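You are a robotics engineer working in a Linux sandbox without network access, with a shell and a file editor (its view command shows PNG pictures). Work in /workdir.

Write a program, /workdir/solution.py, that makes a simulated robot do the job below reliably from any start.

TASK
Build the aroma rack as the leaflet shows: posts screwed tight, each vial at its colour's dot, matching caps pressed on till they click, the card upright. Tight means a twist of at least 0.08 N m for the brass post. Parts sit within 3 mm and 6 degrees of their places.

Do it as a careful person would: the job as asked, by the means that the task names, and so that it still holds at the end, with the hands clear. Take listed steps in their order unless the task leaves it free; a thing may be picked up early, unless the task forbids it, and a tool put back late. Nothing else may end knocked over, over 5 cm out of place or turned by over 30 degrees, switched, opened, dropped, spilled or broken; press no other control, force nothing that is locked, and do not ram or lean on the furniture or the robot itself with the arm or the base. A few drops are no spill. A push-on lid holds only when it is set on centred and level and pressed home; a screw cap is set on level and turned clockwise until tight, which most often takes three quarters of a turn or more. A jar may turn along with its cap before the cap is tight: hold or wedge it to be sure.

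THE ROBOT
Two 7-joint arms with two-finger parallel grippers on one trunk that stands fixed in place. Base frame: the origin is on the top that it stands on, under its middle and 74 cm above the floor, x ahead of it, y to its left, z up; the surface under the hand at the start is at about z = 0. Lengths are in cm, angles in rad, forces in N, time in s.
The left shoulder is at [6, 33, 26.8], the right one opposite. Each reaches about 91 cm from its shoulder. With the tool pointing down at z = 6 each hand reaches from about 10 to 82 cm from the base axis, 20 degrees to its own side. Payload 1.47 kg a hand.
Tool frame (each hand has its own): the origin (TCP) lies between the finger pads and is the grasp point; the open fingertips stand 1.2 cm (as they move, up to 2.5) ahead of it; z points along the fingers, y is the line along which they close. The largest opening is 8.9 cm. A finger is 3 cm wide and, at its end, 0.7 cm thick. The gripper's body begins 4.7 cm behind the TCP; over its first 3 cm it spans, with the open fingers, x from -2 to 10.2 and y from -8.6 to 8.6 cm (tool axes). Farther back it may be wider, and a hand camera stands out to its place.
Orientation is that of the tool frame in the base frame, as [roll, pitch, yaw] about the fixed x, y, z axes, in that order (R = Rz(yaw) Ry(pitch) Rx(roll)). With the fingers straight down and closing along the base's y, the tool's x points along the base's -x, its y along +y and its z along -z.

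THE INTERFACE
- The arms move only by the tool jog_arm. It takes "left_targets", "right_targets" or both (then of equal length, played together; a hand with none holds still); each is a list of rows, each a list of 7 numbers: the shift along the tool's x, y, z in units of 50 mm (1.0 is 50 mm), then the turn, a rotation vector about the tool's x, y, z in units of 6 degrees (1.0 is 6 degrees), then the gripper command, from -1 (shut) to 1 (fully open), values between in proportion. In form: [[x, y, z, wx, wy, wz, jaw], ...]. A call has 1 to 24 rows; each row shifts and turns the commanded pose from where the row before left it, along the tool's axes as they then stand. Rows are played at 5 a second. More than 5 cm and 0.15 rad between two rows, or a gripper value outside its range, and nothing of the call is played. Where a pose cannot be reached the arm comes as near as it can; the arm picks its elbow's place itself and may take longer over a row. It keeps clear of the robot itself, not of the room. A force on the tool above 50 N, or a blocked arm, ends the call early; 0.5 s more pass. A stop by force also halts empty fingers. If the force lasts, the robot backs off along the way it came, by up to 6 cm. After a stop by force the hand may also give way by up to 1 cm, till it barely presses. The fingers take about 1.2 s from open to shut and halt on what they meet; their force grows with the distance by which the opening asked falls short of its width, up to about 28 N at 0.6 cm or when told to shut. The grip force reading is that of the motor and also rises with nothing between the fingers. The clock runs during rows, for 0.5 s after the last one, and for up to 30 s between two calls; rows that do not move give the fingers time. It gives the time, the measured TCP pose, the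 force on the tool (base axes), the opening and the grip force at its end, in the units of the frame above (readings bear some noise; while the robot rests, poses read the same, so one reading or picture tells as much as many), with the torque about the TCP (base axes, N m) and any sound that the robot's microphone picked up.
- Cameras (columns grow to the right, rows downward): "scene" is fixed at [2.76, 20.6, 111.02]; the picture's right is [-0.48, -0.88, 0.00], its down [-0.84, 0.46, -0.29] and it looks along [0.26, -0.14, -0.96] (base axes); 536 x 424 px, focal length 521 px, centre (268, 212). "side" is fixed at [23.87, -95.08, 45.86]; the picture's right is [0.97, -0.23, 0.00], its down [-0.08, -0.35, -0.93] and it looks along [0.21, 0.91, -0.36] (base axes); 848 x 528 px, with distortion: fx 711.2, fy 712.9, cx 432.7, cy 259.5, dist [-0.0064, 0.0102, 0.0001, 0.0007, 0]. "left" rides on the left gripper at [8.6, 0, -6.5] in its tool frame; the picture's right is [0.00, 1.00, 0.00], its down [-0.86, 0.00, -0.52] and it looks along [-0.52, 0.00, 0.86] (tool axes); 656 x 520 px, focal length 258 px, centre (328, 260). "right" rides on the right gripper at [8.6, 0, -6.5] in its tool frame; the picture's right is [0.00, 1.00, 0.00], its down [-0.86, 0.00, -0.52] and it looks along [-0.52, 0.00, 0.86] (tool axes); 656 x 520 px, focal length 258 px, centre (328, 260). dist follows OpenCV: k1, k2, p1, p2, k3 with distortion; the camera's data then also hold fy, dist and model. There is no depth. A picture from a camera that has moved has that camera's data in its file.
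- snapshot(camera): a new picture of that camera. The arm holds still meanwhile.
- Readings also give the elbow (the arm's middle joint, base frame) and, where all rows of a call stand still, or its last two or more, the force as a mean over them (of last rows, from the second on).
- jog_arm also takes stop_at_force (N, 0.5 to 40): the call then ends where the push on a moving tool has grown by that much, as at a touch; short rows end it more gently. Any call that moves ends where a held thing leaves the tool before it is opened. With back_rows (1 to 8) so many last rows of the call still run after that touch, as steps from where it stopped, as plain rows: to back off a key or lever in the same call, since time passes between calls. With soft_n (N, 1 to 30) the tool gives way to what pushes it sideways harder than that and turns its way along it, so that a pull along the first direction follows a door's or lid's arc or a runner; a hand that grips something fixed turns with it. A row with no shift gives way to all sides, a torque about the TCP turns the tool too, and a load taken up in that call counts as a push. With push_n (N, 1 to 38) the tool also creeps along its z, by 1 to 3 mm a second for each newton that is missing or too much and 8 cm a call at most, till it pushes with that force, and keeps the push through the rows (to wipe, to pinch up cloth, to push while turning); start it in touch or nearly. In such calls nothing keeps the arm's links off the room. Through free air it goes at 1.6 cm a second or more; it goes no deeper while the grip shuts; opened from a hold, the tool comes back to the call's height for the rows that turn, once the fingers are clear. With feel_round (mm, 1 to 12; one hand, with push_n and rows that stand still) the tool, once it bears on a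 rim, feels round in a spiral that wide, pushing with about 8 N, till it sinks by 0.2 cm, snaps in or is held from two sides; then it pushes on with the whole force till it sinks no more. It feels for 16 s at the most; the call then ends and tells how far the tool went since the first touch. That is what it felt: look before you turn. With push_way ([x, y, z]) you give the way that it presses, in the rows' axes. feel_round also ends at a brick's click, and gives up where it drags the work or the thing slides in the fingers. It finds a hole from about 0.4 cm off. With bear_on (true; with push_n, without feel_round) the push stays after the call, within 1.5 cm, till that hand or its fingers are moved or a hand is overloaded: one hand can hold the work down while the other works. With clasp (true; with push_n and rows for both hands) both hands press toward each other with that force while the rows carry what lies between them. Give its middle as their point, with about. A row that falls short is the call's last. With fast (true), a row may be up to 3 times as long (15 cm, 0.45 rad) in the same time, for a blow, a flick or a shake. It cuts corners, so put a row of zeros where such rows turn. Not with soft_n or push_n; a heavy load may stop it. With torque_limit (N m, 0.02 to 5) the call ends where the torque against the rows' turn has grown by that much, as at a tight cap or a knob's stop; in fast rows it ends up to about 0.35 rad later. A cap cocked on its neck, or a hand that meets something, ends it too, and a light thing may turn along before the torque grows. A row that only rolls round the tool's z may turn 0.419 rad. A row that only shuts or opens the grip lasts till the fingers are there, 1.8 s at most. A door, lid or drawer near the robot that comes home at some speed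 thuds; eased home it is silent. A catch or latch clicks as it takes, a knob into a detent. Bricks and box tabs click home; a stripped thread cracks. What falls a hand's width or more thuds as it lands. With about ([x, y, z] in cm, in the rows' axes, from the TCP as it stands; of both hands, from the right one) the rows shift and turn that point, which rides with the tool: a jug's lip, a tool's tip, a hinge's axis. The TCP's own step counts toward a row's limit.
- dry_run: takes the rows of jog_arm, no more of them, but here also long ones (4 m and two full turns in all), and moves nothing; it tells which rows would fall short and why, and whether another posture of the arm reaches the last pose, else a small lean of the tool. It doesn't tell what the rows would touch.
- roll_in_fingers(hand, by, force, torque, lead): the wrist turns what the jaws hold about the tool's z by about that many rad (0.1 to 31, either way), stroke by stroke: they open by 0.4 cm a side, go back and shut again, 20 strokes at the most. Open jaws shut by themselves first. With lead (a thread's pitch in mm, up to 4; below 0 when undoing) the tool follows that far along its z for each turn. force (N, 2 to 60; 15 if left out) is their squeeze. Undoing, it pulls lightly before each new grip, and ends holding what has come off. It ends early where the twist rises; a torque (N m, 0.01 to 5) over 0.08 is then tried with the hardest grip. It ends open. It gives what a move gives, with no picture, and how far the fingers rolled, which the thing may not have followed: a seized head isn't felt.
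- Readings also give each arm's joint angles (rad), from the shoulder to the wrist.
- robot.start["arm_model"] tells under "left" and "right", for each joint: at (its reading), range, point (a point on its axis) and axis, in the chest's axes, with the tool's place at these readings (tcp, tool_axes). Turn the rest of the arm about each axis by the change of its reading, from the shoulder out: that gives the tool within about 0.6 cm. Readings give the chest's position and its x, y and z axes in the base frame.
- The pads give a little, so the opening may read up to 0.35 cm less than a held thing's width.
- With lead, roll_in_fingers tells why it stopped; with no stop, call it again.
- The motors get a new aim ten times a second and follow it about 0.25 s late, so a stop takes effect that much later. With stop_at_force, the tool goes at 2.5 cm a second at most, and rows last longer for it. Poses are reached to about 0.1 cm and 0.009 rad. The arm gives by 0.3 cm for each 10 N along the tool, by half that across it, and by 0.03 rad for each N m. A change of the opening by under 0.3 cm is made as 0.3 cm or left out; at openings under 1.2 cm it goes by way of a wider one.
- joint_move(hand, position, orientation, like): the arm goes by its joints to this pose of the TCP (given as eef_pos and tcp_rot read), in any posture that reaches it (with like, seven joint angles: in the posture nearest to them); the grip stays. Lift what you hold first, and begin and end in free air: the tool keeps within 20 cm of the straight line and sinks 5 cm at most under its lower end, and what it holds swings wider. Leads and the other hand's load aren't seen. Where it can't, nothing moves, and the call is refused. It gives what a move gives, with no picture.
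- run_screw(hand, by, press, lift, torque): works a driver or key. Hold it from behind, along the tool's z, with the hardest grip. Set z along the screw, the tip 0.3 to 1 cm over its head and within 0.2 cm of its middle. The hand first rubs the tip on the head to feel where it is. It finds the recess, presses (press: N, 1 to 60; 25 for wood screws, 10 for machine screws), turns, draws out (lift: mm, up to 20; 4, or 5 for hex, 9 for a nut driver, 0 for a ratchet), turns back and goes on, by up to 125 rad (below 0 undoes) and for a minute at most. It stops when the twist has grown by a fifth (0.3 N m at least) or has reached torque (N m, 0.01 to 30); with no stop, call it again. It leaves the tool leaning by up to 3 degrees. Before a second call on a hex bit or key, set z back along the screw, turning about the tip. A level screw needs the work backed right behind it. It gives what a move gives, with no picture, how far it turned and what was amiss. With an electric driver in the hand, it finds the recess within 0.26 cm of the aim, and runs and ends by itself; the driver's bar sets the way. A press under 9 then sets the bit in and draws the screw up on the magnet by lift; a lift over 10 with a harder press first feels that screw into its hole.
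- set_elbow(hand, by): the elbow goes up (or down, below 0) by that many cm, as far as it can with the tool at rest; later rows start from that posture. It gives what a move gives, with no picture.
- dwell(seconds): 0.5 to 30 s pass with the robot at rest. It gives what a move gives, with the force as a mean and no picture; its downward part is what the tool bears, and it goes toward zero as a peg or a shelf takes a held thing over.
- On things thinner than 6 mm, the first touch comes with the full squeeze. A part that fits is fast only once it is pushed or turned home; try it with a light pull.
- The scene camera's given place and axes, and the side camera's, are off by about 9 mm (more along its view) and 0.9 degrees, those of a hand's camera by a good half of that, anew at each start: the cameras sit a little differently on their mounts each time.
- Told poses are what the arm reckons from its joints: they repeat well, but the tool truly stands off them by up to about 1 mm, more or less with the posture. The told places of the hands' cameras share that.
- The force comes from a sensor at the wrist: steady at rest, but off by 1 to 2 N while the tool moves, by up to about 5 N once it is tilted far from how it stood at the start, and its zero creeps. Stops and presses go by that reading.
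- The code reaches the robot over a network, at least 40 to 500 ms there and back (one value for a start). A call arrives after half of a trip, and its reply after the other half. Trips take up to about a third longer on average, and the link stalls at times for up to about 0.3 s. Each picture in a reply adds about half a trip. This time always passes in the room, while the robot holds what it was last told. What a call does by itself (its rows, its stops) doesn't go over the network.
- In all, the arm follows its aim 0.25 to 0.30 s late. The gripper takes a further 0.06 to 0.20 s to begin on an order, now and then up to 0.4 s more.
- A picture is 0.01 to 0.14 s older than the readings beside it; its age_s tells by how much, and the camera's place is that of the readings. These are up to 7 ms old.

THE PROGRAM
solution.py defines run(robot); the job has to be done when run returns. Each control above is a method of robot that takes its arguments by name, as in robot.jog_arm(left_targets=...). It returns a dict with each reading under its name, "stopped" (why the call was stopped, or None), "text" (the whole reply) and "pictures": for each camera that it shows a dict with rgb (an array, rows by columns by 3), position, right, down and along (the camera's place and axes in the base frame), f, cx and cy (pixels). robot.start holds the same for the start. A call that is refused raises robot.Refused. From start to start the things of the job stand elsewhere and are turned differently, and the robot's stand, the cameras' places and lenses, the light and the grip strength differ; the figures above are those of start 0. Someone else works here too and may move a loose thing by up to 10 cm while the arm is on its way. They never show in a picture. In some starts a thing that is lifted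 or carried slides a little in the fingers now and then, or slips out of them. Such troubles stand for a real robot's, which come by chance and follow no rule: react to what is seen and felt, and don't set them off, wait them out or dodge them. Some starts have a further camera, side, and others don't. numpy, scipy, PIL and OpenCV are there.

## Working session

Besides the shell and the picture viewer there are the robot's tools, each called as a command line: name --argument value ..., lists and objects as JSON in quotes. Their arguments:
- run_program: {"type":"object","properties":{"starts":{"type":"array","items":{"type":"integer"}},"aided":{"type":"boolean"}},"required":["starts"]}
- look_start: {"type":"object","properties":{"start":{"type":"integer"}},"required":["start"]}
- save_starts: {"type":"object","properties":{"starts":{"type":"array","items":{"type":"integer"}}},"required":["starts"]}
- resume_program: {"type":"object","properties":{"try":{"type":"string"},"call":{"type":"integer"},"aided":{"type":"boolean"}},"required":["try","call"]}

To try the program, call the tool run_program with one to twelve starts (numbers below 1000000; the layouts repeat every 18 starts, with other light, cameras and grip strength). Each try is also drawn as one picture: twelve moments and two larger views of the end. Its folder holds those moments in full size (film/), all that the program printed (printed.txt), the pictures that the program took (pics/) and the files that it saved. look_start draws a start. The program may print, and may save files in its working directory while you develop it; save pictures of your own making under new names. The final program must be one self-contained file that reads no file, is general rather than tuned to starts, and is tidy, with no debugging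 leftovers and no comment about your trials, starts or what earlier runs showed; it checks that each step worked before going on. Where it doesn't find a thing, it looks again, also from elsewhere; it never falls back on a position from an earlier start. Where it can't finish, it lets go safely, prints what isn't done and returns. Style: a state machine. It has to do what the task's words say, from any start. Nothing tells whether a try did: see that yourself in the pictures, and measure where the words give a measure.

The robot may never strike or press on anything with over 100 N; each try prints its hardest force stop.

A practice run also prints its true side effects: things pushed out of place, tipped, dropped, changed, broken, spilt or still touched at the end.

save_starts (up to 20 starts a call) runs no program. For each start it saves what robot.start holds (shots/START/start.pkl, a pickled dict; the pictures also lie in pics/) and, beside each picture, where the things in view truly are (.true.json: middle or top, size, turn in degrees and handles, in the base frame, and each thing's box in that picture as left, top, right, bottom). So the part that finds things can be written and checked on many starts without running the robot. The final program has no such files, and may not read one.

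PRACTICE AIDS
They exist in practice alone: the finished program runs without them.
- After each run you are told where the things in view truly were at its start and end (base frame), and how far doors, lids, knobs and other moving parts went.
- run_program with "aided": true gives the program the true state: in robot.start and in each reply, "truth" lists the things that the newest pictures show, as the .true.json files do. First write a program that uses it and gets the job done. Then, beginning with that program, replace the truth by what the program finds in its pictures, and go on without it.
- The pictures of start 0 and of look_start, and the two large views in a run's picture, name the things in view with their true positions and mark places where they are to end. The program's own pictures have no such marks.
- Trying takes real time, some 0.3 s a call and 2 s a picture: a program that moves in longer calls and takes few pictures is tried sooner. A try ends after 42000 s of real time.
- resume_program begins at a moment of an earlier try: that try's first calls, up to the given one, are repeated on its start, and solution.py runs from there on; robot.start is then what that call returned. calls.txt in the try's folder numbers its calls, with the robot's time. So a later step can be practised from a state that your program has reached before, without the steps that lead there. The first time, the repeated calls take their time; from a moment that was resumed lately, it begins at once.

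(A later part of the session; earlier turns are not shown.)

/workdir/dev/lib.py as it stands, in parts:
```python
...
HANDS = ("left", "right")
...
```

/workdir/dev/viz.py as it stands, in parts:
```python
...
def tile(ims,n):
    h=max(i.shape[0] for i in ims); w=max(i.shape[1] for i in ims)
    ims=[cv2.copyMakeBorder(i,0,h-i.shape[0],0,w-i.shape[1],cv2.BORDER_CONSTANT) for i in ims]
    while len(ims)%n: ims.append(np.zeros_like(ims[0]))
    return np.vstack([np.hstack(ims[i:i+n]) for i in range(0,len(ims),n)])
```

```bash
cd /workdir && cat src/c_world.py src/d_plan.py
```

```text
# ---------------------------------------------------------------------------------------------
# The kit, the work board and the room
# ---------------------------------------------------------------------------------------------
# A part's frame has its origin in the middle of its foot and z up; x runs along the base (toward
# the card slot), the rail and the card.

BOARD = np.array([32.0, 80.0, 0.9])
BOARD_TOP = BOARD[2]
BOARD_CUPS = [(-2.5, 25), (-5.5, 32), (4.5, 25), (-12.5, 32), (1.5, 32)]
BOARD_RINGS = [(-10.4, 25), (-10.4, -25)]
BOARD_CARD_STAND = (9.5, -28)
CUP_RADIUS, CUP_HEIGHT, RING_RADIUS, RING_HEIGHT = 1.7, 2.2, 1.45, 1.0

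BASE = np.array([38.0, 7.8, 2.2])
RAIL = np.array([28.0, 4.0, 0.9])
CARD = np.array([7.0, 0.3, 9.0])
HOLES = 4.4 * np.arange(-2, 3)
HOLE_RADIUS, PIN_HOLE_RADIUS, PIN_HOLE_X = 1.3, 0.45, 12.6
ROW_X, ROW_Y, DOT_Y = -4.0, 0.2, -2.9
DOT_RADIUS, DOT_RIM_RADIUS, POCKET_DEPTH = 0.68, 0.87, 1.4
STUD_RADIUS, STUD_HEIGHT = 0.3, 1.0
SLOT_X, HOLDER, SLOT = 14.4, np.array([8.0, 1.2, 1.2]), np.array([7.2, 0.45])
POST_RADIUS, POST_SHOULDER, PIN_RADIUS, POST_LENGTH = 0.8, 4.2, 0.35, 5.6
VIAL_RADIUS, VIAL_SHOULDER, STOPPER_RADIUS, VIAL_LENGTH = 1.2, 8.5, 1.0, 9.7
CAP_RADIUS, CAP_HEIGHT = 1.35, 1.85
COLOURS = ("red", "yellow", "green", "purple", "black")
ROUND = {"post": (POST_RADIUS, POST_SHOULDER), "vial": (VIAL_RADIUS, VIAL_SHOULDER),
         "cap": (CAP_RADIUS, CAP_HEIGHT)}


class Solid:
    """A box, or a cylinder about its z, given by its middle's pose and its half sizes."""

    def __init__(self, frame, half, is_round=False):
        self.frame, self.half, self.is_round = frame, np.array(half, float), is_round
        self.extent = np.abs(frame[:3, :3]) @ self.half

    def moved(self, frame):
        return Solid(frame @ self.frame, self.half, self.is_round)

    def distance(self, points):
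        local = (points - self.frame[:3, 3]) @ self.frame[:3, :3]
        if self.is_round:
            beyond = np.stack([np.hypot(local[..., 0], local[..., 1]), np.abs(local[..., 2])], -1)
            beyond -= self.half[1:]
        else:
            beyond = np.abs(local) - self.half
        return np.linalg.norm(np.maximum(beyond, 0), axis=-1) + np.minimum(beyond.max(-1), 0)


def box(size, x=0.0, y=0.0, z=0.0):
    return Solid(pose((x, y, z + size[2] / 2)), np.array(size) / 2)


def cylinder(radius, height, x=0.0, y=0.0, z=0.0):
    return Solid(pose((x, y, z + height / 2)), (radius, radius, height / 2), True)


def clearance(solids, spheres, limit=6.0):
    """The least gap between the solids and each set of spheres, at most the limit."""
    points, radii = spheres[..., :3].reshape(-1, 3), spheres[..., 3].ravel()
    gaps = np.full(len(points), limit)
    pad = radii + limit
    low, high = points.min(0) - pad.max(), points.max(0) + pad.max()
    for solid in solids:
        middle = solid.frame[:3, 3]
        if (middle + solid.extent < low).any() or (middle - solid.extent > high).any():
            continue
        near = np.flatnonzero(points[:, 2] - pad < middle[2] + solid.extent[2])
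        for axis in (1, 0):
            near = near[np.abs(points[near, axis] - middle[axis]) < pad[near] + solid.extent[axis]]
        gaps[near] = np.minimum(gaps[near], solid.distance(points[near]) - radii[near])
    return gaps.reshape(spheres.shape[:-1]).min(-1)


def place_spheres(frames, spheres):
    """The spheres as they stand in each of the frames."""
    centres = np.swapaxes(frames[..., :3, :3] @ spheres[:, :3].T, -1, -2) + frames[..., None, :3, 3]
    return np.concatenate([centres, np.broadcast_to(spheres[:, 3:], centres.shape[:-1] + (1,))], -1)


def sphere_grid(xs, ys, zs, radius):
    return np.array([point + (radius,) for point in itertools.product(xs, ys, zs)], float)


SHAPES = {
    "base": [box(BASE), box(HOLDER, SLOT_X, ROW_Y, BASE[2])] + [
        cylinder(STUD_RADIUS, STUD_HEIGHT, ROW_X + x, ROW_Y, BASE[2]) for x in (-PIN_HOLE_X, PIN_HOLE_X)],
    "rail": [box(RAIL)],
    "card": [box(CARD)],
    "post": [cylinder(POST_RADIUS, POST_SHOULDER), cylinder(PIN_RADIUS, POST_LENGTH)],
    "vial": [cylinder(VIAL_RADIUS, VIAL_LENGTH)],
    "cap": [cylinder(CAP_RADIUS, CAP_HEIGHT)]}
COVERS = {
    "base": sphere_grid(np.linspace(-18.5, 18.5, 32), (-3.4, 0, 3.4), (0.6, 1.6), 0.6),
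    "rail": sphere_grid(np.linspace(-13.6, 13.6, 30), (-1.55, 1.55), (0.45,), 0.45),
    "card": sphere_grid(np.linspace(-3.3, 3.3, 7), (0,), np.linspace(0.2, 8.8, 6), 0.2),
    "post": sphere_grid((0,), (0,), np.linspace(0.8, 4.8, 6), POST_RADIUS),
    "vial": sphere_grid((0,), (0,), np.linspace(1.2, 8.5, 8), VIAL_RADIUS),
    "cap": np.array([tuple(0.45 * level(a))[:2] + (0.92, 0.92) for a in np.arange(6) * 60 * DEG])}
MAST = [cylinder(5.2, 5.5), cylinder(4.2, 10), box((20, 6.4, 3.8), -2.5, 0, 9.4),
        Solid(axis_pose((-8.4, 0, 40), (-13.8, 0, 56)), (2.5, 2.5, 30), True),
        box((24, 22, 40), -12, 0, 68)]


class Part:
    """One part of the kit; pose is None while its place is unknown."""

    def __init__(self, kind, colour=None, number=None):
        self.kind, self.colour, self.pose = kind, colour, None
        self.name = " ".join(str(word) for word in (colour, kind, number) if word)
        self.seat = None
        self.done = False

    def solids(self):
        return [] if self.pose is None else [solid.moved(self.pose) for solid in SHAPES[self.kind]]


class World:
    """What is known about the places of the parts, the board and the room around it."""

    def __init__(self):
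        self.board = None
        self.base, self.rail, self.card = Part("base"), Part("rail"), Part("card")
        self.posts = [Part("post", number=number) for number in (1, 2)]
        self.vials = [Part("vial", colour) for colour in COLOURS]
        self.caps = [Part("cap", colour) for colour in COLOURS]
        self.parts = [self.base, *self.posts, self.rail, *self.vials, *self.caps, self.card]
        self.dots = None

    def set_base(self, frame):
        """Places the base and every part that is seated on it."""
        self.base.pose = frame
        for part in self.parts:
            if part.seat is not None:
                part.pose = frame @ part.seat

    def on_board(self, points, inset=0.0):
        local = apply(inverse(self.board), points)
        return (np.abs(local[..., :2]) < BOARD[:2] / 2 - inset).all(-1)

    def floor(self, points):
        """The height of what bears a thing at these places: the board or the table."""
        return np.where(self.on_board(points), BOARD_TOP, 0.0)

    def ground(self):
        table = [box((400, 400, 20), z=-20)]
        return table + ([box((44, 100, 12), 32, -3)] if self.board is None else [box(BOARD).moved(self.board)])

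    def holders(self):
        if self.board is None:
            return []
        solids = [cylinder(CUP_RADIUS, CUP_HEIGHT, x, y, BOARD_TOP) for x, y in BOARD_CUPS]
        solids += [cylinder(RING_RADIUS, RING_HEIGHT, x, y, BOARD_TOP) for x, y in BOARD_RINGS]
        solids.append(box((1.6, 6.0, 1.3), *BOARD_CARD_STAND, BOARD_TOP))
        return [solid.moved(self.board) for solid in solids]

    def room(self):
        """Walls, sill and leaflet around the board; drawn in close while the board is unseen."""
        if self.board is None:
            return [box((200, 20, 200), 0, 59), box((40, 300, 40), 72), box((20, 300, 200), 76)]
        slope = turn(EY * math.atan2(14.6, 26.5))
        leaflet = Solid(pose(np.array([24.7, -38.5, 13.25]) + slope @ (4, 0, 0), slope), (4.2, 22, 15.6))
        solids = [box((200, 20, 200), 0, 72), box((20, 300, 200), 49), box((12, 150, 6), 39, -49, 30),
                  leaflet, box((16, 44, 12), 32, -38.5)]
        return [solid.moved(self.board) for solid in solids]

    def things(self, without=()):
        return self.holders() + [s for part in self.parts if part not in without for s in part.solids()]


# ---------------------------------------------------------------------------------------------
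# Planning
# ---------------------------------------------------------------------------------------------

PARKED = np.array([1.6, 0.0, -1.6, 0.9, 0.0, 1.5, 0.0])
POSTURE_STYLES = ((0, 0, 0), (0.9, -0.8, 0), (-0.9, 0.8, 0), (0, 0, 1.3), (0, 0, -1.3))


class Trouble(Exception):
    """A step did not go as planned; the state machine decides what to do about it."""


class Planner:
    """Finds postures and ways that keep an arm, its hand and its load clear of everything."""

    def __init__(self, start, world):
        chest = np.array(start["chest position"], float)
        self.arms = {hand: Arm(start["arm_model"][hand], chest) for hand in HANDS}
        self.world = world
        self.frame = list(MAST)
        for arm in self.arms.values():
            x, y, _ = arm.foot
            self.frame += [cylinder(FOOT_RADIUS, 1.3, x, y), cylinder(COLUMN_RADIUS, 20, x, y),
                           box((6, 6.4, 5), x - 6.8, y, 1.2)]
        self.random = np.random.default_rng(0)

    def hand_gaps(self, tools, opening, without=()):
        """The hand's gaps to the ground and to everything else that stands still."""
        spheres = place_spheres(tools, hand_spheres(opening))
        others = np.minimum(clearance(self.world.things(without), spheres, 2.0),
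                            clearance(self.frame + self.world.room(), spheres, 3.0) - 1.0)
        return clearance(self.world.ground(), spheres, 2.0), others

    def arm_gap(self, hand, postures, opening, other=PARKED):
        """What is left of the margins between the arm and the robot, the room and the things."""
        arm, other_arm = self.arms[hand], self.arms[OTHER[hand]]
        links = arm.spheres(postures)
        gripper = hand_spheres(opening)
        gripper = np.vstack([gripper[gripper[:, 3] > 0.6], (0, 0, 1, 1.8)])
        far = np.concatenate([links[:, arm.link_of >= 5], place_spheres(arm.tool(postures), gripper)], 1)
        moving = np.concatenate([links[:, (arm.link_of > 1) & (arm.link_of < 5)], far], 1)
        opposite = np.vstack([other_arm.spheres(other[None])[0],
                              apply(other_arm.tool(other[None])[0], [(3, 0, -5)]).ravel().tolist() + [10]])

        def least(a, b):
            apart = np.linalg.norm(a[:, :, None, :3] - b[:, None, :, :3], axis=-1)
            return (apart - a[:, :, None, 3] - b[:, None, :, 3]).min((1, 2))

        return np.min([
            clearance(self.world.room(), moving) - 1.5,
            clearance(self.world.ground() + self.world.things(), links[:, arm.link_of >= 3]) - 1.5,
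            clearance(self.frame, far) - 1.0, clearance(MAST, moving) - 1.5,
            least(far, links[:, arm.link_of <= 2]) - 1.0, least(moving, opposite[None]) - 1.5], 0)

    def postures(self, hand, ways, opening):
        """Follows each way (a row of tool poses) with the arm: the first posture and its cost."""
        arm = self.arms[hand]
        best, costs = np.zeros((len(ways), 7)), np.full(len(ways), np.inf)
        for style in POSTURE_STYLES:
            todo = np.flatnonzero(costs > 1.0)
            if not len(todo):
                break
            seeds = arm.guess(ways[todo, 0])
            seeds[:, [0, 2, 4]] += style
            first, good = arm.solve(ways[todo, 0], seeds, 24, 0.14, 0.0 if any(style) else 0.3)
            chain = [first]
            for step in range(1, ways.shape[1]):
                posture, arrived = arm.solve(ways[todo, step], chain[-1], 8, 0.03)
                good &= arrived & (np.abs(posture - chain[-1]).max(1) < 0.6)
                chain.append(posture)
            if not good.any():
                continue
            todo, chain = todo[good], np.stack(chain, 1)[good]
            free = self.arm_gap(hand, chain.reshape(-1, 7), opening).reshape(len(todo), -1).min(1)
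            slack = np.minimum(chain - arm.low, arm.high - chain).min(1)
            cost = (3 * np.maximum(0, 0.25 - slack).sum(1) + 2 * np.maximum(0, 0.6 - slack[:, 6])
                    + 0.3 * np.abs(chain[:, 0, 2]) + 0.15 * np.abs(chain[:, 0, 4])
                    + 2 * np.maximum(0, 0.25 - np.abs(chain[:, :, 5]).min(1)) + 0.3 * np.maximum(0, 3 - free))
            cost[free < 0] = np.inf
            better = cost < costs[todo]
            best[todo[better]], costs[todo[better]] = chain[better, 0], cost[better]
        return best, costs

    def travel_gap(self, hand, postures, opening, load, other):
        """What is left of the wider margins that hold while the arm travels."""
        spheres, without = hand_spheres(opening), ()
        if load is not None:
            part, in_hand = load
            spheres, without = np.vstack([spheres, place_spheres(in_hand, COVERS[part.kind])]), (part,)
        spheres = place_spheres(self.arms[hand].tool(postures), spheres)
        solids = self.world.ground() + self.world.things(without) + self.frame + self.world.room()
        return np.minimum(clearance(solids, spheres, 3.0) - 2.5,
                          self.arm_gap(hand, postures, opening, other) - 1.5)

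    def route(self, hand, start, goal, opening, load=None, other=PARKED):
        """Postures to pass on straight joint moves from start to goal."""
        arm = self.arms[hand]
        nodes = [start, goal]
        gaps = list(np.minimum(self.travel_gap(hand, np.array(nodes), opening, load, other), 0))
        checked = {}

        def is_free(a, b):
            if (a, b) not in checked:
                shares = np.linspace(0, 1, 3 + int(np.abs(nodes[b] - nodes[a]).max() / 0.04))
                line = nodes[a] + shares[:, None] * (nodes[b] - nodes[a])
                needed = min(gaps[a], gaps[b]) - 0.15
                checked[a, b] = all(self.travel_gap(hand, part, opening, load, other).min() > needed
                                    for part in (line[::6], line))
            return checked[a, b]

        def span(a, b):
            return np.abs((nodes[a] - nodes[b]) * (1, 1, 1, 1, 0.7, 0.7, 0.4)).max() + 0.5

        if is_free(0, 1):
            return self.split(hand, nodes)
        ends = np.array(nodes)
        for attempt in range(5):
            if attempt == 0:
                tools = np.array([shifted(tool, shift) for tool in arm.tool(ends) for shift in (
                    6 * EZ, 14 * EZ, 12 * EZ + 10 * EX, 10 * unit(tool[:3, 3] - arm.foot) + 5 * EZ)])
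                extra = arm.solve(tools, np.repeat(ends, 4, 0), 10, 0.15)[0]
            else:
                shares = self.random.random((14, 1))
                extra = start + shares * (goal - start) + self.random.normal(0, 0.2 * attempt, (14, 7))
                extra[:, 3] -= 0.15 * attempt
                extra = np.clip(extra, arm.low + 0.2, arm.high - 0.2)
            for posture, free in zip(extra, self.travel_gap(hand, extra, opening, load, other)):
                if free > (min(gaps[:2]) if attempt == 0 else 0) - 0.05:
                    nodes.append(posture)
                    gaps.append(min(free, 0))
            between_ends = range(2, len(nodes))
            chains = [(0, *via, 1) for count in (1, 2) for via in itertools.permutations(between_ends, count)]
            for chain in sorted(chains, key=lambda c: sum(map(span, c, c[1:]))):
                legs = sorted(zip(chain, chain[1:]), key=lambda leg: min(leg))
                if all(checked.get(leg, True) for leg in legs) and all(is_free(*leg) for leg in legs):
                    return self.split(hand, [nodes[index] for index in chain])
        raise Trouble(f"the {hand} arm has no free way")

    def split(self, hand, postures):
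        """Halves each leg until the tool keeps close to a straight line on it."""
        result = []
        for a, b in zip(postures, postures[1:]):
            shares = np.linspace(0, 1, 13)[:, None]
            places = self.arms[hand].tool(a + shares * (b - a))[:, :3, 3]
            off_line = np.linalg.norm(places - places[0] - shares * (places[-1] - places[0]), axis=1).max()
            sinking = min(places[0, 2], places[-1, 2]) - places[:, 2].min()
            result += self.split(hand, [a, (a + b) / 2, b]) if off_line > 12 or sinking > 3 else [b]
        return result
```

```bash
cd /workdir && cat src/e_body.py dev/viz.py dev/t4.py dev/build.sh; cat shots/0/pics/000_scene.true.json | head -c 6000
```

```text
# ---------------------------------------------------------------------------------------------
# Moving
# ---------------------------------------------------------------------------------------------

ROW_SHIFT, ROW_TURN, ROW_TIME, CALL_ROWS = 5.0, 6 * DEG, 0.2, 24


class Body:
    """The robot's controls in terms of poses, with its readings and what each hand holds."""

    def __init__(self, robot, planner):
        self.robot, self.planner = robot, planner
        self.reading = robot.start
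        self.aim = {hand: self.tool(hand) for hand in HANDS}
        self.jaw = {hand: OPEN for hand in HANDS}
        self.load = {hand: None for hand in HANDS}
        self.heard = ""

    def tool(self, hand):
        rotation = Rotation.from_euler("xyz", self.reading[hand + "_tcp_rot"]).as_matrix()
        return pose(self.reading[hand + "_eef_pos"], rotation)

    def posture(self, hand):
        return np.array(self.reading[hand + "_joint angles"], float)

    def opening(self, hand):
        return self.reading[hand + "_gripper_width"]

    def force(self, hand):
        return np.array(self.reading.get(hand + "_mean force", self.reading[hand + "_contact_force"]), float)

    def call(self, control, **arguments):
        try:
            self.reading = getattr(self.robot, control)(**arguments)
        except self.robot.Refused as refusal:
            raise Trouble(f"{control} was refused: {refusal}") from None
        self.heard += self.reading["text"]
        return self.reading

    def rest(self, seconds=0.5):
        self.call("dwell", seconds=seconds)

    def take_aim(self, hand):
        """Takes the measured pose for the commanded one; right for a hand that nothing pushes."""
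        self.aim[hand] = self.tool(hand)

    def row(self, hand, start, end):
        step = inverse(start) @ end
        jaw = float(np.clip(2 * self.jaw[hand] / OPEN - 1, -1, 1))
        return [*(step[:3, 3] / ROW_SHIFT).tolist(), *(turn_vector(step[:3, :3]) / ROW_TURN).tolist(), jaw]

    def still_rows(self, hand, count):
        return [self.row(hand, np.eye(4), np.eye(4))] * count

    def move(self, hand, *targets, speed=12.0, settle=1, **options):
        """Straight lines through the targets; tells whether they were all played."""
        poses = [self.aim[hand]]
        for target in targets:
            start = poses[-1]
            distance, angle = gap(start, target)
            count = max(1, math.ceil(distance / (speed * ROW_TIME)), math.ceil(angle / min(0.14, speed / 60)))
            poses += [between(start, target, (step + 1) / count) for step in range(count)]
        rows = [self.row(hand, a, b) for a, b in zip(poses, poses[1:])] + self.still_rows(hand, settle)
        for first in range(0, len(rows), CALL_ROWS):
            reply = self.call("jog_arm", **{hand + "_targets": rows[first:first + CALL_ROWS]}, **options)
            if reply["stopped"] or "out of reach" in reply["text"]:
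                self.take_aim(hand)
                return False
        self.aim[hand] = poses[-1]
        return True

    def go(self, hand, *targets, **options):
        """A move through free air, which has to arrive."""
        if not self.move(hand, *targets, **options):
            raise Trouble(f"the {hand} hand was stopped: {self.reading['stopped'] or 'out of reach'}")
        distance, angle = gap(self.tool(hand), self.aim[hand])
        if distance > 0.25 or angle > 0.02:
            self.take_aim(hand)

    def settle_on(self, hand, target, point=(0, 0, 0), within=0.035):
        """Corrects the tool until a point that rides with it is where the target pose puts it."""
        for _ in range(3):
            error = apply(target, point) - apply(self.tool(hand), point)
            if length(error) < within:
                break
            self.move(hand, shifted(self.aim[hand], error))

    def can_move(self, hand, *targets):
        """Asks the robot whether it would reach these poses, one after the other."""
        poses = [self.aim[hand], *targets]
        rows = [self.row(hand, a, b) for a, b in zip(poses, poses[1:])]
        return "fall short" not in self.robot.dry_run(**{hand + "_targets": rows})["text"]

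    def set_jaw(self, hand, opening):
        self.jaw[hand] = opening
        self.call("jog_arm", **{hand + "_targets": self.still_rows(hand, 2)})
        return self.opening(hand)

    def travel(self, hand, goal, target=None):
        """Brings the arm into the goal posture by joint moves, the other arm being out of the way."""
        arm = self.planner.arms[hand]
        opening = max(self.opening(hand), 1.0)
        route = self.planner.route(hand, self.posture(hand), goal, opening, self.load[hand],
                                   self.posture(OTHER[hand]))
        for posture in route:
            tool = target if target is not None and posture is route[-1] else arm.tool(posture[None])[0]
            angles = Rotation.from_matrix(tool[:3, :3]).as_euler("xyz")
            reply = self.call("joint_move", hand=hand, position=tool[:3, 3].tolist(),
                              orientation=angles.tolist(), like=posture.tolist())
            self.aim[hand] = tool
            if reply["stopped"] or gap(self.tool(hand), tool)[0] > 0.5:
                self.take_aim(hand)
                raise Trouble(f"the {hand} arm was stopped: {reply['stopped']}")

    def is_parked(self, hand):
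        return self.tool(hand)[2, 3] > 55

    def park(self, hand):
        if not self.is_parked(hand):
            self.travel(hand, PARKED)

    def reach(self, hand, target, posture):
        """Parks the other arm and brings the tool to the target in the given posture."""
        self.park(OTHER[hand])
        self.travel(hand, posture, target)

import numpy as np, cv2
def proj(pic,P):
    P=np.asarray(P,float)-pic['position']
    x,y,z=P@pic['right'],P@pic['down'],P@pic['along']
    return np.stack([pic['cx']+pic['f']*x/z,pic['cy']+pic.get('fy',pic['f'])*y/z],-1)
def ortho(pic,o,ex,ey,xr,yr,res=0.02,grid=1,pr=None):
    xs=np.arange(xr[0],xr[1],res); ys=np.arange(yr[0],yr[1],res)
    P=np.array(o,float)+xs[None,:,None]*np.array(ex,float)+ys[:,None,None]*np.array(ey,float)
    uv=(pr(P) if pr else proj(pic,P)-0.5).astype(np.float32)
    rgb=pic['rgb'] if isinstance(pic,dict) else pic
    im=cv2.remap(np.ascontiguousarray(rgb[:,:,::-1]),uv[...,0],uv[...,1],cv2.INTER_CUBIC)
    if grid:
        ov=im.copy()
        for x in np.arange(np.ceil(xr[0]/grid)*grid,xr[1],grid):
            c=int(round((x-xr[0])/res)); cv2.line(ov,(c,0),(c,im.shape[0]),(0,255,255),1); cv2.putText(im,f'{x:g}',(c+1,12),0,0.4,(0,0,255));cv2.putText(ov,f'{x:g}',(c+1,12),0,0.4,(0,0,255))
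        for y in np.arange(np.ceil(yr[0]/grid)*grid,yr[1],grid):
            c=int(round((y-yr[0])/res)); cv2.line(ov,(0,c),(im.shape[1],c),(0,255,255),1); cv2.putText(im,f'{y:g}',(1,c-1),0,0.4,(0,0,255));cv2.putText(ov,f'{y:g}',(1,c-1),0,0.4,(0,0,255))
        im=cv2.addWeighted(im,0.65,ov,0.35,0)
    return im
def tile(ims,n):
    h=max(i.shape[0] for i in ims); w=max(i.shape[1] for i in ims)
    ims=[cv2.copyMakeBorder(i,0,h-i.shape[0],0,w-i.shape[1],cv2.BORDER_CONSTANT) for i in ims]
    while len(ims)%n: ims.append(np.zeros_like(ims[0]))
    return np.vstack([np.hstack(ims[i:i+n]) for i in range(0,len(ims),n)])
import sys,pickle,time; sys.path.insert(0,'/workdir/dev')
from lib import *
d=pickle.load(open(f'shots/0/start.pkl','rb'))
w=World(); pl=Planner(d,w)
for h in HANDS: print(pl.arms[h].tool(PARKED[None])[0].round(2))
w.board=flat_pose(34.1,7.8,0,-1*DEG)
ql=np.array([-0.12,-0.47,0,1.5,0,2.12,-0.12])
for q in ([1.46,0.29,0,1.9,0,0.95,1.46],[1.57,0.62,0,1.7,-0.28,0.97,2.24],[1.45,0.23,0,1.99,0,0.92,1.45],[0.3,-0.56,0,2.87,0,1.36,0],[1.55,1.24,-0.69,2.54,0.33,-1.6,0.8]):
    print(pl.arm_gap('right',np.array([q]),8.9,ql),pl.arm_gap('right',np.array([q]),8.9))
for s in range(18):
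    d=pickle.load(open(f'shots/{s}/start.pkl','rb'))
    w=World(); pl=Planner(d,w); t=time.time()
    q={h:np.array(d[h+'_joint angles']) for h in HANDS}
    r=pl.route('left',q['left'],PARKED,8.9,None,q['right'])
    T=pose((25,-20,28),tool_down(0,15*DEG))
    g,c=pl.postures('right',T[None,None],8.9)
    r2=pl.route('right',q['right'],g[0],8.9)
    print(s,len(r),len(r2),c,g.round(2),round(time.time()-t,2))
#!/bin/bash
cd /workdir; cat src/[a-y]_*.py > dev/lib.py
if [ -n "$1" ]; then cat dev/lib.py $1 > solution.py; else cat dev/lib.py src/z_*.py > solution.py; fi
{"time_s": 0.0, "things": [{"name": "aroma rack base", "centre": [22.7, 6.3, 2.6], "size": [38.0, 7.8, 3.4], "yaw": 86.0, "tilt": 0, "foot_top_z": [0.9, 4.3], "box": [191, 191, 370, 302]}, {"name": "holed rail", "centre": [43.6, 14.7, 1.4], "size": [28.0, 4.0, 0.9], "yaw": 56.0, "tilt": 0, "foot_top_z": [0.9, 1.8], "box": [136, 170, 265, 197]}, {"name": "cherry vial", "centre": [32.0, 32.9, 5.8], "size": [2.4, 2.4, 9.7], "yaw": -91.0, "tilt": 0, "foot_top_z": [0.9, 10.6], "box": [134, 256, 154, 274]}, {"name": "lemon vial", "centre": [29.2, 39.9, 5.8], "size": [2.4, 2.4, 9.7], "yaw": -91.0, "tilt": 0, "foot_top_z": [0.9, 10.6], "box": [106, 287, 128, 304]}, {"name": "mint vial", "centre": [39.0, 32.7, 5.8], "size": [2.4, 2.4, 9.7], "yaw": -91.0, "tilt": 0, "foot_top_z": [0.9, 10.6], "box": [119, 226, 139, 245]}, {"name": "violet vial", "centre": [22.2, 40.1, 5.8], "size": [2.4, 2.4, 9.7], "yaw": -91.0, "tilt": 0, "foot_top_z": [0.9, 10.6], "box": [122, 320, 143, 335]}, {"name": "pepper vial", "centre": [36.2, 39.8, 5.8], "size": [2.4, 2.4, 9.7], "yaw": -91.0, "tilt": 0, "foot_top_z": [0.9, 10.6], "box": [92, 255, 115, 274]}, {"name": "key card", "centre": [43.0, -20.3, 5.4], "size": [7.0, 0.3, 9.0], "yaw": -91.0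, "tilt": 0, "foot_top_z": [0.9, 9.9], "box": [324, 88, 357, 121]}, {"name": "brass post", "centre": [19.1, 32.6, 1.7], "size": [1.6, 1.6, 5.6], "yaw": 119.0, "tilt": 90, "foot_top_z": [0.7, 2.6], "box": [166, 315, 192, 334]}, {"name": "brass post", "centre": [23.6, -17.0, 3.7], "size": [1.6, 1.6, 5.6], "yaw": -91.0, "tilt": 0, "foot_top_z": [0.9, 6.5], "box": [368, 182, 379, 194]}, {"name": "red vial cap", "centre": [26.2, -29.2, 1.8], "size": [2.7, 2.7, 1.8], "yaw": 84.0, "tilt": 0, "foot_top_z": [0.9, 2.8], "box": [405, 148, 419, 162]}, {"name": "yellow vial cap", "centre": [31.0, -19.2, 1.8], "size": [2.7, 2.7, 1.8], "yaw": 133.0, "tilt": 0, "foot_top_z": [0.9, 2.8], "box": [356, 151, 369, 165]}, {"name": "green vial cap", "centre": [35.4, -26.7, 1.8], "size": [2.7, 2.7, 1.8], "yaw": -6.0, "tilt": 0, "foot_top_z": [0.9, 2.8], "box": [373, 120, 387, 134]}, {"name": "purple vial cap", "centre": [40.0, -14.9, 1.8], "size": [2.7, 2.7, 1.8], "yaw": 88.0, "tilt": 0, "foot_top_z": [0.9, 2.8], "box": [318, 127, 331, 142]}, {"name": "black vial cap", "centre": [23.0, -22.4, 1.8], "size": [2.7, 2.7, 1.8], "yaw": 154.0, "tilt": 0, "foot_top_z": [0.9, 2.8], "box": [387, 174, 401, 188]}, {"name": "beige work board", "centre": [34.1, 7.8, 1.6], "size": [80.0, 32.0, 3.1], "yaw": -91.0, "tilt": 0, "foot_top_z": [0.0, 3.1], "box": [50, 71, 444, 364]}]}
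```

View /workdir/start0/pics/000_side.png

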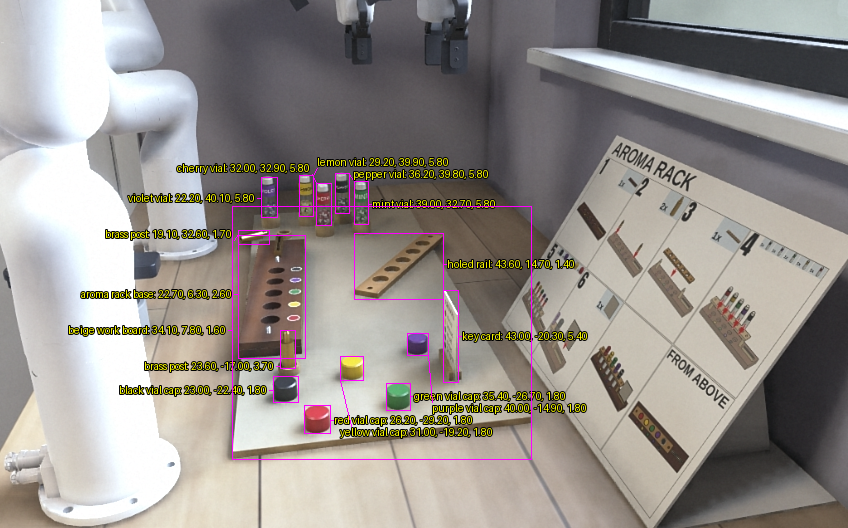

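View /workdir/shots/0/pics/000_scene.png

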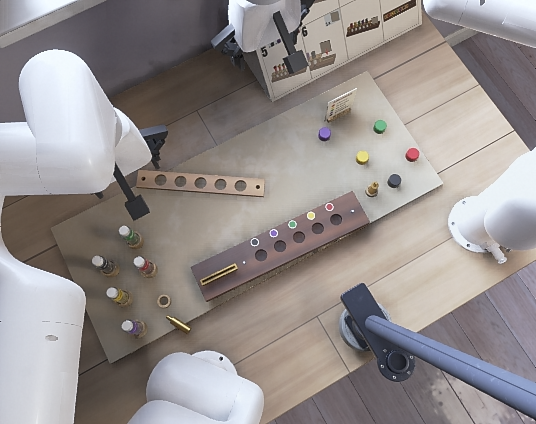

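```bash
cd /workdir && python -c "
import pickle,numpy as np
L=pickle.load(open('runs/003_start0/log.pkl','rb'))
for i,l in enumerate(L): print(i,l['cam'],l['tag'],np.round(l['pic']['position'],1),np.round(l['pic']['along'],2),np.round(l['pic']['right'],2))
"; ls v | head -50; ls runs/004_start0; cat runs/004_start0/calls.txt | head -20
```

```text
0 left gside8.9 [35.  21.2 35.8] [ 0.   -0.47 -0.88] [-1. -0. -0.]
1 right fing8.9 [26.4 -2.  28.5] [ 0.52 -0.   -0.86] [0. 1. 0.]
2 right fing6 [26.4 -2.  28.5] [ 0.52 -0.   -0.86] [0. 1. 0.]
3 right fing4 [26.4 -2.  28.5] [ 0.52 -0.   -0.86] [0. 1. 0.]
4 left gside2.6 [35.  21.2 35.8] [ 0.   -0.47 -0.88] [-1. -0. -0.]
5 right fing2.6 [26.4 -2.  28.5] [ 0.52 -0.   -0.86] [0. 1. 0.]
6 right fing1.6 [26.4 -2.  28.5] [ 0.52 -0.   -0.86] [0. 1. 0.]
7 right fing0 [26.4 -2.  28.5] [ 0.52 -0.   -0.86] [0. 1. 0.]
8 left gfront8.9 [35.  21.2 35.8] [ 0.   -0.47 -0.88] [-1. -0. -0.]
9 left gfront4 [35.  21.2 35.8] [ 0.   -0.47 -0.88] [-1. -0. -0.]
10 left gfront2.6 [35.  21.2 35.8] [ 0.   -0.47 -0.88] [-1. -0. -0.]
11 left gfront0 [35.  21.2 35.8] [ 0.   -0.47 -0.88] [-1. -0. -0.]
12 right geo [21.4  5.  22.5] [ 0.52  0.   -0.86] [-0.  1.  0.]
13 right geo [22.3  5.  19.2] [ 0.88  0.   -0.47] [0. 1. 0.]
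14 right geo [19.5 -4.7 22.5] [ 0.33  0.4  -0.86] [-0.77  0.64  0.  ]
15 right geo [ 25.6 -10.6  22.5] [-0.09  0.51 -0.85] [-0.98 -0.17 -0.  ]
16 right geo [27.4 -8.2 21.9] [-0.24  0.46 -0.85] [-0.89 -0.46  0.  ]
17 right geo [ 23.9 -10.6  20.6] [ 0.17  0.76 -0.63] [-0.98  0.22  0.  ]
18 right geo [23.   0.8 25.9] [ 0.28 -0.01 -0.96] [0.05 1.   0.  ]
19 right geo [32.1 11.8 18.6] [ 0.53 -0.49 -0.7 ] [0.68 0.73 0.  ]
20 right geo [16.  -4.6 17. ] [ 0.38 -0.35 -0.86] [0.68 0.73 0.  ]
21 right geo [27.6  7.8 17. ] [ 0.38 -0.35 -0.86] [0.68 0.73 0.  ]
22 right geo [42.2 -3.  15.7] [ 0.61 -0.56 -0.56] [0.68 0.73 0.  ]
23 right geo [ 11.  -18.2  21.6] [ 0.4  -0.36 -0.84] [0.68 0.73 0.  ]
24 right geo [ 16.3 -14.8  20.2] [ 0.03 -0.03 -1.  ] [0.68 0.73 0.  ]
25 right geo [ 15.6 -22.4  24.2] [ 0.28 -0.26 -0.93] [0.68 0.73 0.  ]
26 left geo [24.3 29.9 26.7] [ 0.52 -0.   -0.86] [-0.    1.   -0.01]
27 left geo [30.3 19.3 24.1] [ 0.23  0.27 -0.94] [-0.77  0.64 -0.  ]
28 left geo [30.  16.8 23.8] [-0.    0.1  -0.99] [-1.  0.  0.]
29 left geo [16.5 29.9 20.5] [ 0.83 -0.   -0.56] [-0.    1.   -0.01]
a.png
b.png
scene0.png
scene1.png
side0.png
side1.png
side2.png
calls.txt
film
film.png
pics
printed.txt
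solution.py
1 3.8 s joint_move
2 4.9 s jog_arm
3 6.9 s joint_move
4 8.0 s jog_arm
5 9.2 s joint_move
6 10.3 s jog_arm
7 13.2 s joint_move
8 14.3 s jog_arm
9 18.9 s joint_move
10 20.1 s jog_arm
11 26.4 s joint_move
12 27.6 s jog_arm
13 31.7 s joint_move
14 32.8 s jog_arm
15 34.2 s joint_move
16 35.3 s jog_arm
17 37.0 s joint_move
18 38.1 s jog_arm
19 42.2 s joint_move
20 43.3 s jog_arm
```

```bash
cd /workdir && python -c "
import pickle,numpy as np,cv2,sys
sys.path.insert(0,'dev')
from viz import *
L=pickle.load(open('runs/003_start0/log.pkl','rb'))
cv2.imwrite('v/a.png',tile([L[i]['pic']['rgb'][:,:,::-1] for i in (12,18,20,24,26,27)],3))
"
```

```text
(no output)
```

View /workdir/v/a.png

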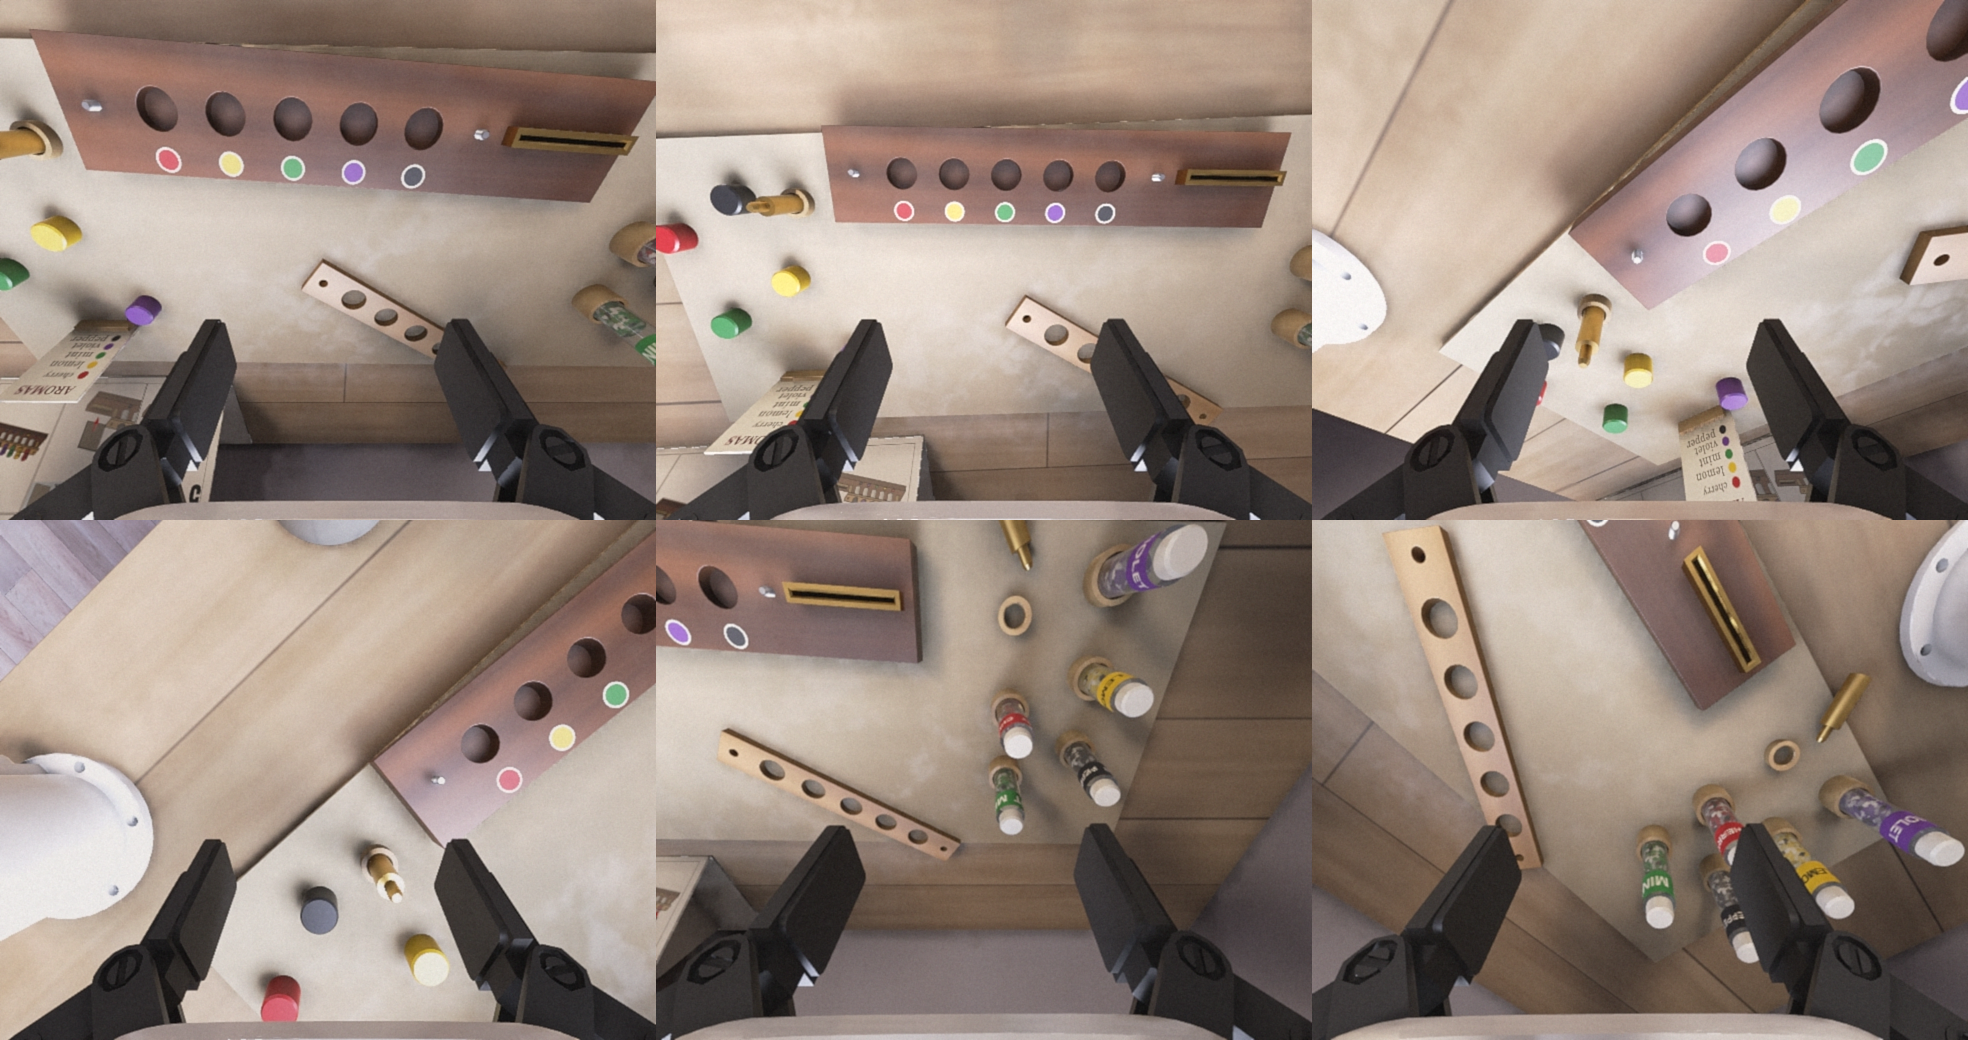

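save_starts --starts '[100,101,102,103,104,105,106,107,108,109,110,111,112,113,114,115,116,117]'

```text
shots/100: start.pkl, pics/000_scene.true.json, pics/000_right.true.json, pics/000_left.true.json, pics/000_side.true.json
shots/101: start.pkl, pics/000_scene.true.json, pics/000_right.true.json, pics/000_left.true.json, pics/000_side.true.json
shots/102: start.pkl, pics/000_scene.true.json, pics/000_right.true.json, pics/000_left.true.json, pics/000_side.true.json
shots/103: start.pkl, pics/000_scene.true.json, pics/000_right.true.json, pics/000_left.true.json, pics/000_side.true.json
shots/104: start.pkl, pics/000_scene.true.json, pics/000_right.true.json, pics/000_left.true.json, pics/000_side.true.json
shots/105: start.pkl, pics/000_scene.true.json, pics/000_right.true.json, pics/000_left.true.json, pics/000_side.true.json
shots/106: start.pkl, pics/000_scene.true.json, pics/000_right.true.json, pics/000_left.true.json, pics/000_side.true.json
shots/107: start.pkl, pics/000_scene.true.json, pics/000_right.true.json, pics/000_left.true.json, pics/000_side.true.json
shots/108: start.pkl, pics/000_scene.true.json, pics/000_right.true.json, pics/000_left.true.json, pics/000_side.true.json
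shots/109: start.pkl, pics/000_scene.true.json, pics/000_right.true.json, pics/000_left.true.json, pics/000_side.true.json
shots/110: start.pkl, pics/000_scene.true.json, pics/000_right.true.json, pics/000_left.true.json, pics/000_side.true.json
shots/111: start.pkl, pics/000_scene.true.json, pics/000_right.true.json, pics/000_left.true.json, pics/000_side.true.json
shots/112: start.pkl, pics/000_scene.true.json, pics/000_right.true.json, pics/000_left.true.json, pics/000_side.true.json
shots/113: start.pkl, pics/000_scene.true.json, pics/000_right.true.json, pics/000_left.true.json, pics/000_side.true.json
shots/114: start.pkl, pics/000_scene.true.json, pics/000_right.true.json, pics/000_left.true.json, pics/000_side.true.json
shots/115: start.pkl, pics/000_scene.true.json, pics/000_right.true.json, pics/000_left.true.json, pics/000_side.true.json
shots/116: start.pkl, pics/000_scene.true.json, pics/000_right.true.json, pics/000_left.true.json, pics/000_side.true.json
shots/117: start.pkl, pics/000_scene.true.json, pics/000_right.true.json, pics/000_left.true.json, pics/000_side.true.json
```

```bash
cd /workdir && cat > dev/t5.py <<'EOF'
import sys,pickle,json,glob; sys.path.insert(0,'/workdir/dev')
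from lib import *
def things(s):
    T={}
    for f in glob.glob(f'shots/{s}/pics/*.true.json'):
        for t in json.load(open(f))['things']:
            T[(t['name'],tuple(t['centre']))]=t
    return T
for s in range(100,118):
    d=pickle.load(open(f'shots/{s}/start.pkl','rb')); e=pickle.load(open(f'shots/{s%18}/start.pkl','rb'))
    A,B=things(s),things(s%18)
    print(s,s%18,len(set(A)&set(B)),len(A),len(B),np.abs(np.array(d['left_joint angles'])-e['left_joint angles']).max().round(2),
      [(h,d['pictures'][h]['rgb'].shape,round(d['pictures'][h]['f'],1),d['pictures'][h]['cx'],sorted(set(d['pictures'][h])-{'rgb','f','cx','cy','position','right','down','along','age_s'})) for h in HANDS])
for s in range(18):
    e=pickle.load(open(f'shots/{s}/start.pkl','rb'))
    print(s,np.round(e['left_eef_pos']),np.round(e['left_joint angles'],1),np.round(e['right_eef_pos']),np.round(e['right_joint angles'],1),[t['centre'][:2] for t in things(s).values() if 'board' in t['name']])
EOF
python dev/t5.py
```

```text
100 10 15 16 16 0.22 [('left', (520, 656, 3), 258.1, 328.0, []), ('right', (520, 656, 3), 258.1, 328.0, [])]
101 11 16 16 16 0.1 [('left', (520, 656, 3), 258.1, 328.0, []), ('right', (520, 656, 3), 258.1, 328.0, [])]
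102 12 15 16 16 0.13 [('left', (520, 656, 3), 258.1, 328.0, []), ('right', (520, 656, 3), 258.1, 328.0, [])]
103 13 14 16 16 0.17 [('left', (520, 656, 3), 258.1, 328.0, []), ('right', (520, 656, 3), 258.1, 328.0, [])]
104 14 15 16 16 0.15 [('left', (520, 656, 3), 258.1, 328.0, []), ('right', (520, 656, 3), 258.1, 328.0, [])]
105 15 16 16 16 0.15 [('left', (520, 656, 3), 258.1, 328.0, []), ('right', (520, 656, 3), 258.1, 328.0, [])]
106 16 16 16 16 4.49 [('left', (520, 656, 3), 258.1, 328.0, []), ('right', (520, 656, 3), 258.1, 328.0, [])]
107 17 16 16 16 0.06 [('left', (520, 656, 3), 258.1, 328.0, []), ('right', (520, 656, 3), 258.1, 328.0, [])]
108 0 16 16 16 5.4 [('left', (520, 656, 3), 258.1, 328.0, []), ('right', (520, 656, 3), 258.1, 328.0, [])]
109 1 16 16 16 0.11 [('left', (520, 656, 3), 258.1, 328.0, []), ('right', (520, 656, 3), 258.1, 328.0, [])]
110 2 16 16 16 1.1 [('left', (520, 656, 3), 258.1, 328.0, []), ('right', (520, 656, 3), 258.1, 328.0, [])]
111 3 16 16 16 0.56 [('left', (520, 656, 3), 258.1, 328.0, []), ('right', (520, 656, 3), 258.1, 328.0, [])]
112 4 15 16 16 0.18 [('left', (520, 656, 3), 258.1, 328.0, []), ('right', (520, 656, 3), 258.1, 328.0, [])]
113 5 16 16 16 0.27 [('left', (520, 656, 3), 258.1, 328.0, []), ('right', (520, 656, 3), 258.1, 328.0, [])]
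114 6 16 16 16 0.22 [('left', (520, 656, 3), 258.1, 328.0, []), ('right', (520, 656, 3), 258.1, 328.0, [])]
115 7 16 16 16 0.56 [('left', (520, 656, 3), 258.1, 328.0, []), ('right', (520, 656, 3), 258.1, 328.0, [])]
116 8 16 16 16 0.41 [('left', (520, 656, 3), 258.1, 328.0, []), ('right', (520, 656, 3), 258.1, 328.0, [])]
117 9 16 16 16 0.66 [('left', (520, 656, 3), 258.1, 328.0, []), ('right', (520, 656, 3), 258.1, 328.0, [])]
0 [38. 26. 34.] [ 0.9 -0.6 -0.5  2.2 -0.3  1.5 -2.6] [46. -3. 36.] [ 0.5  0.1  0.2  1.6 -0.   1.5 -2.5] [[34.1, 7.8]]
1 [41. 22. 27.] [ 1.4 -0.7 -0.9  2.3 -0.5  1.4 -2.4] [38. -9. 32.] [ 0.8 -0.3 -0.2  2.  -0.1  1.4 -2.5] [[29.3, 1.3]]
2 [55. 33. 27.] [ 1.8 -0.7 -1.4  1.8 -0.7  1.5 -2.6] [ 38. -11.  34.] [ 0.8 -0.3 -0.2  2.  -0.1  1.4 -2.5] [[30.7, 2.2]]
3 [35. 17. 34.] [ 1.2 -0.6 -0.5  2.2 -0.3  1.5 -2.3] [45. -9. 26.] [ 0.5 -0.1  0.1  2.   0.   1.2 -2.6] [[30.7, 2.2]]
4 [44. 13. 29.] [ 0.9 -0.2 -0.4  2.  -0.1  1.3 -2.6] [ 42. -26.  32.] [ 1.5 -0.8 -0.9  2.1 -0.6  1.6 -2.4] [[34.8, -2.3]]
5 [39.  4. 31.] [ 0.6 -0.1  0.2  1.9  0.   1.3 -2.4] [ 35. -31.  34.] [ 1.3 -1.  -0.7  2.2 -0.5  1.7 -2.4] [[30.7, -7.8]]
6 [38.  7. 33.] [ 0.7 -0.2 -0.   2.  -0.   1.4 -2.5] [ 39. -25.  33.] [ 1.3 -0.7 -0.7  2.2 -0.5  1.6 -2.4] [[29.7, -6.8]]
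7 [39.  5. 28.] [ 0.7 -0.2  0.   2.1  0.   1.2 -2.4] [ 44. -36.  30.] [-1.  -0.5  0.7  2.2  0.3  1.4  2.7] []
8 [46. 31. 27.] [ 1.3 -0.6 -1.   2.2 -0.5  1.3 -2.7] [ 38. -11.  34.] [ 0.8 -0.3 -0.2  2.1 -0.1  1.4 -2.5] [[30.7, 2.2]]
9 [40. 24. 34.] [ 1.3 -0.7 -0.8  2.1 -0.4  1.6 -2.4] [46. -9. 26.] [ 0.5 -0.   0.1  2.   0.   1.2 -2.6] [[30.7, 2.2]]
10 [41. 22. 26.] [ 0.6 -0.4 -0.3  2.3 -0.1  1.2 -2.7] [ 38. -11.  35.] [ 0.9 -0.3 -0.2  2.  -0.1  1.4 -2.5] [[30.7, 2.2]]
11 [36. 15. 31.] [ 1.1 -0.5 -0.4  2.2 -0.2  1.4 -2.4] [ 42. -20.  27.] [ 1.4 -0.5 -0.9  2.2 -0.4  1.3 -2.4] [[35.7, -2.8]]
12 [38.  9. 32.] [ 0.6 -0.3  0.   2.   0.   1.3 -2.5] [ 39. -25.  28.] [ 1.3 -0.7 -0.8  2.3 -0.5  1.4 -2.4] []
13 [37. 12. 32.] [ 0.9 -0.4 -0.2  2.1 -0.1  1.4 -2.5] [ 35. -17.  36.] [ 1.1 -0.6 -0.4  2.1 -0.2  1.5 -2.4] [[35.7, -2.8]]
14 [36. 14. 35.] [ 1.1 -0.4 -0.4  2.1 -0.2  1.5 -2.4] [ 36. -16.  36.] [ 1.1 -0.5 -0.4  2.1 -0.2  1.5 -2.4] [[29.6, 1.1]]
15 [36. 37. 31.] [-0.8 -0.7  0.5  2.3  0.3  1.5  2.7] [46. -6. 26.] [ 0.5  0.   0.1  1.9 -0.   1.2 -2.6] [[35.7, 7.2]]
16 [21. 58. 36.] [-1.8 -0.7  0.5  2.2  0.3  1.6  1.8] [39. -3. 33.] [ 0.7 -0.1  0.1  1.9  0.   1.4 -2.4] [[35.7, 7.2]]
17 [39. 24. 34.] [ 1.4 -0.8 -0.8  2.1 -0.5  1.6 -2.3] [38. -8. 30.] [ 0.8 -0.2 -0.1  2.1 -0.   1.3 -2.5] [[30.7, 2.2]]
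```

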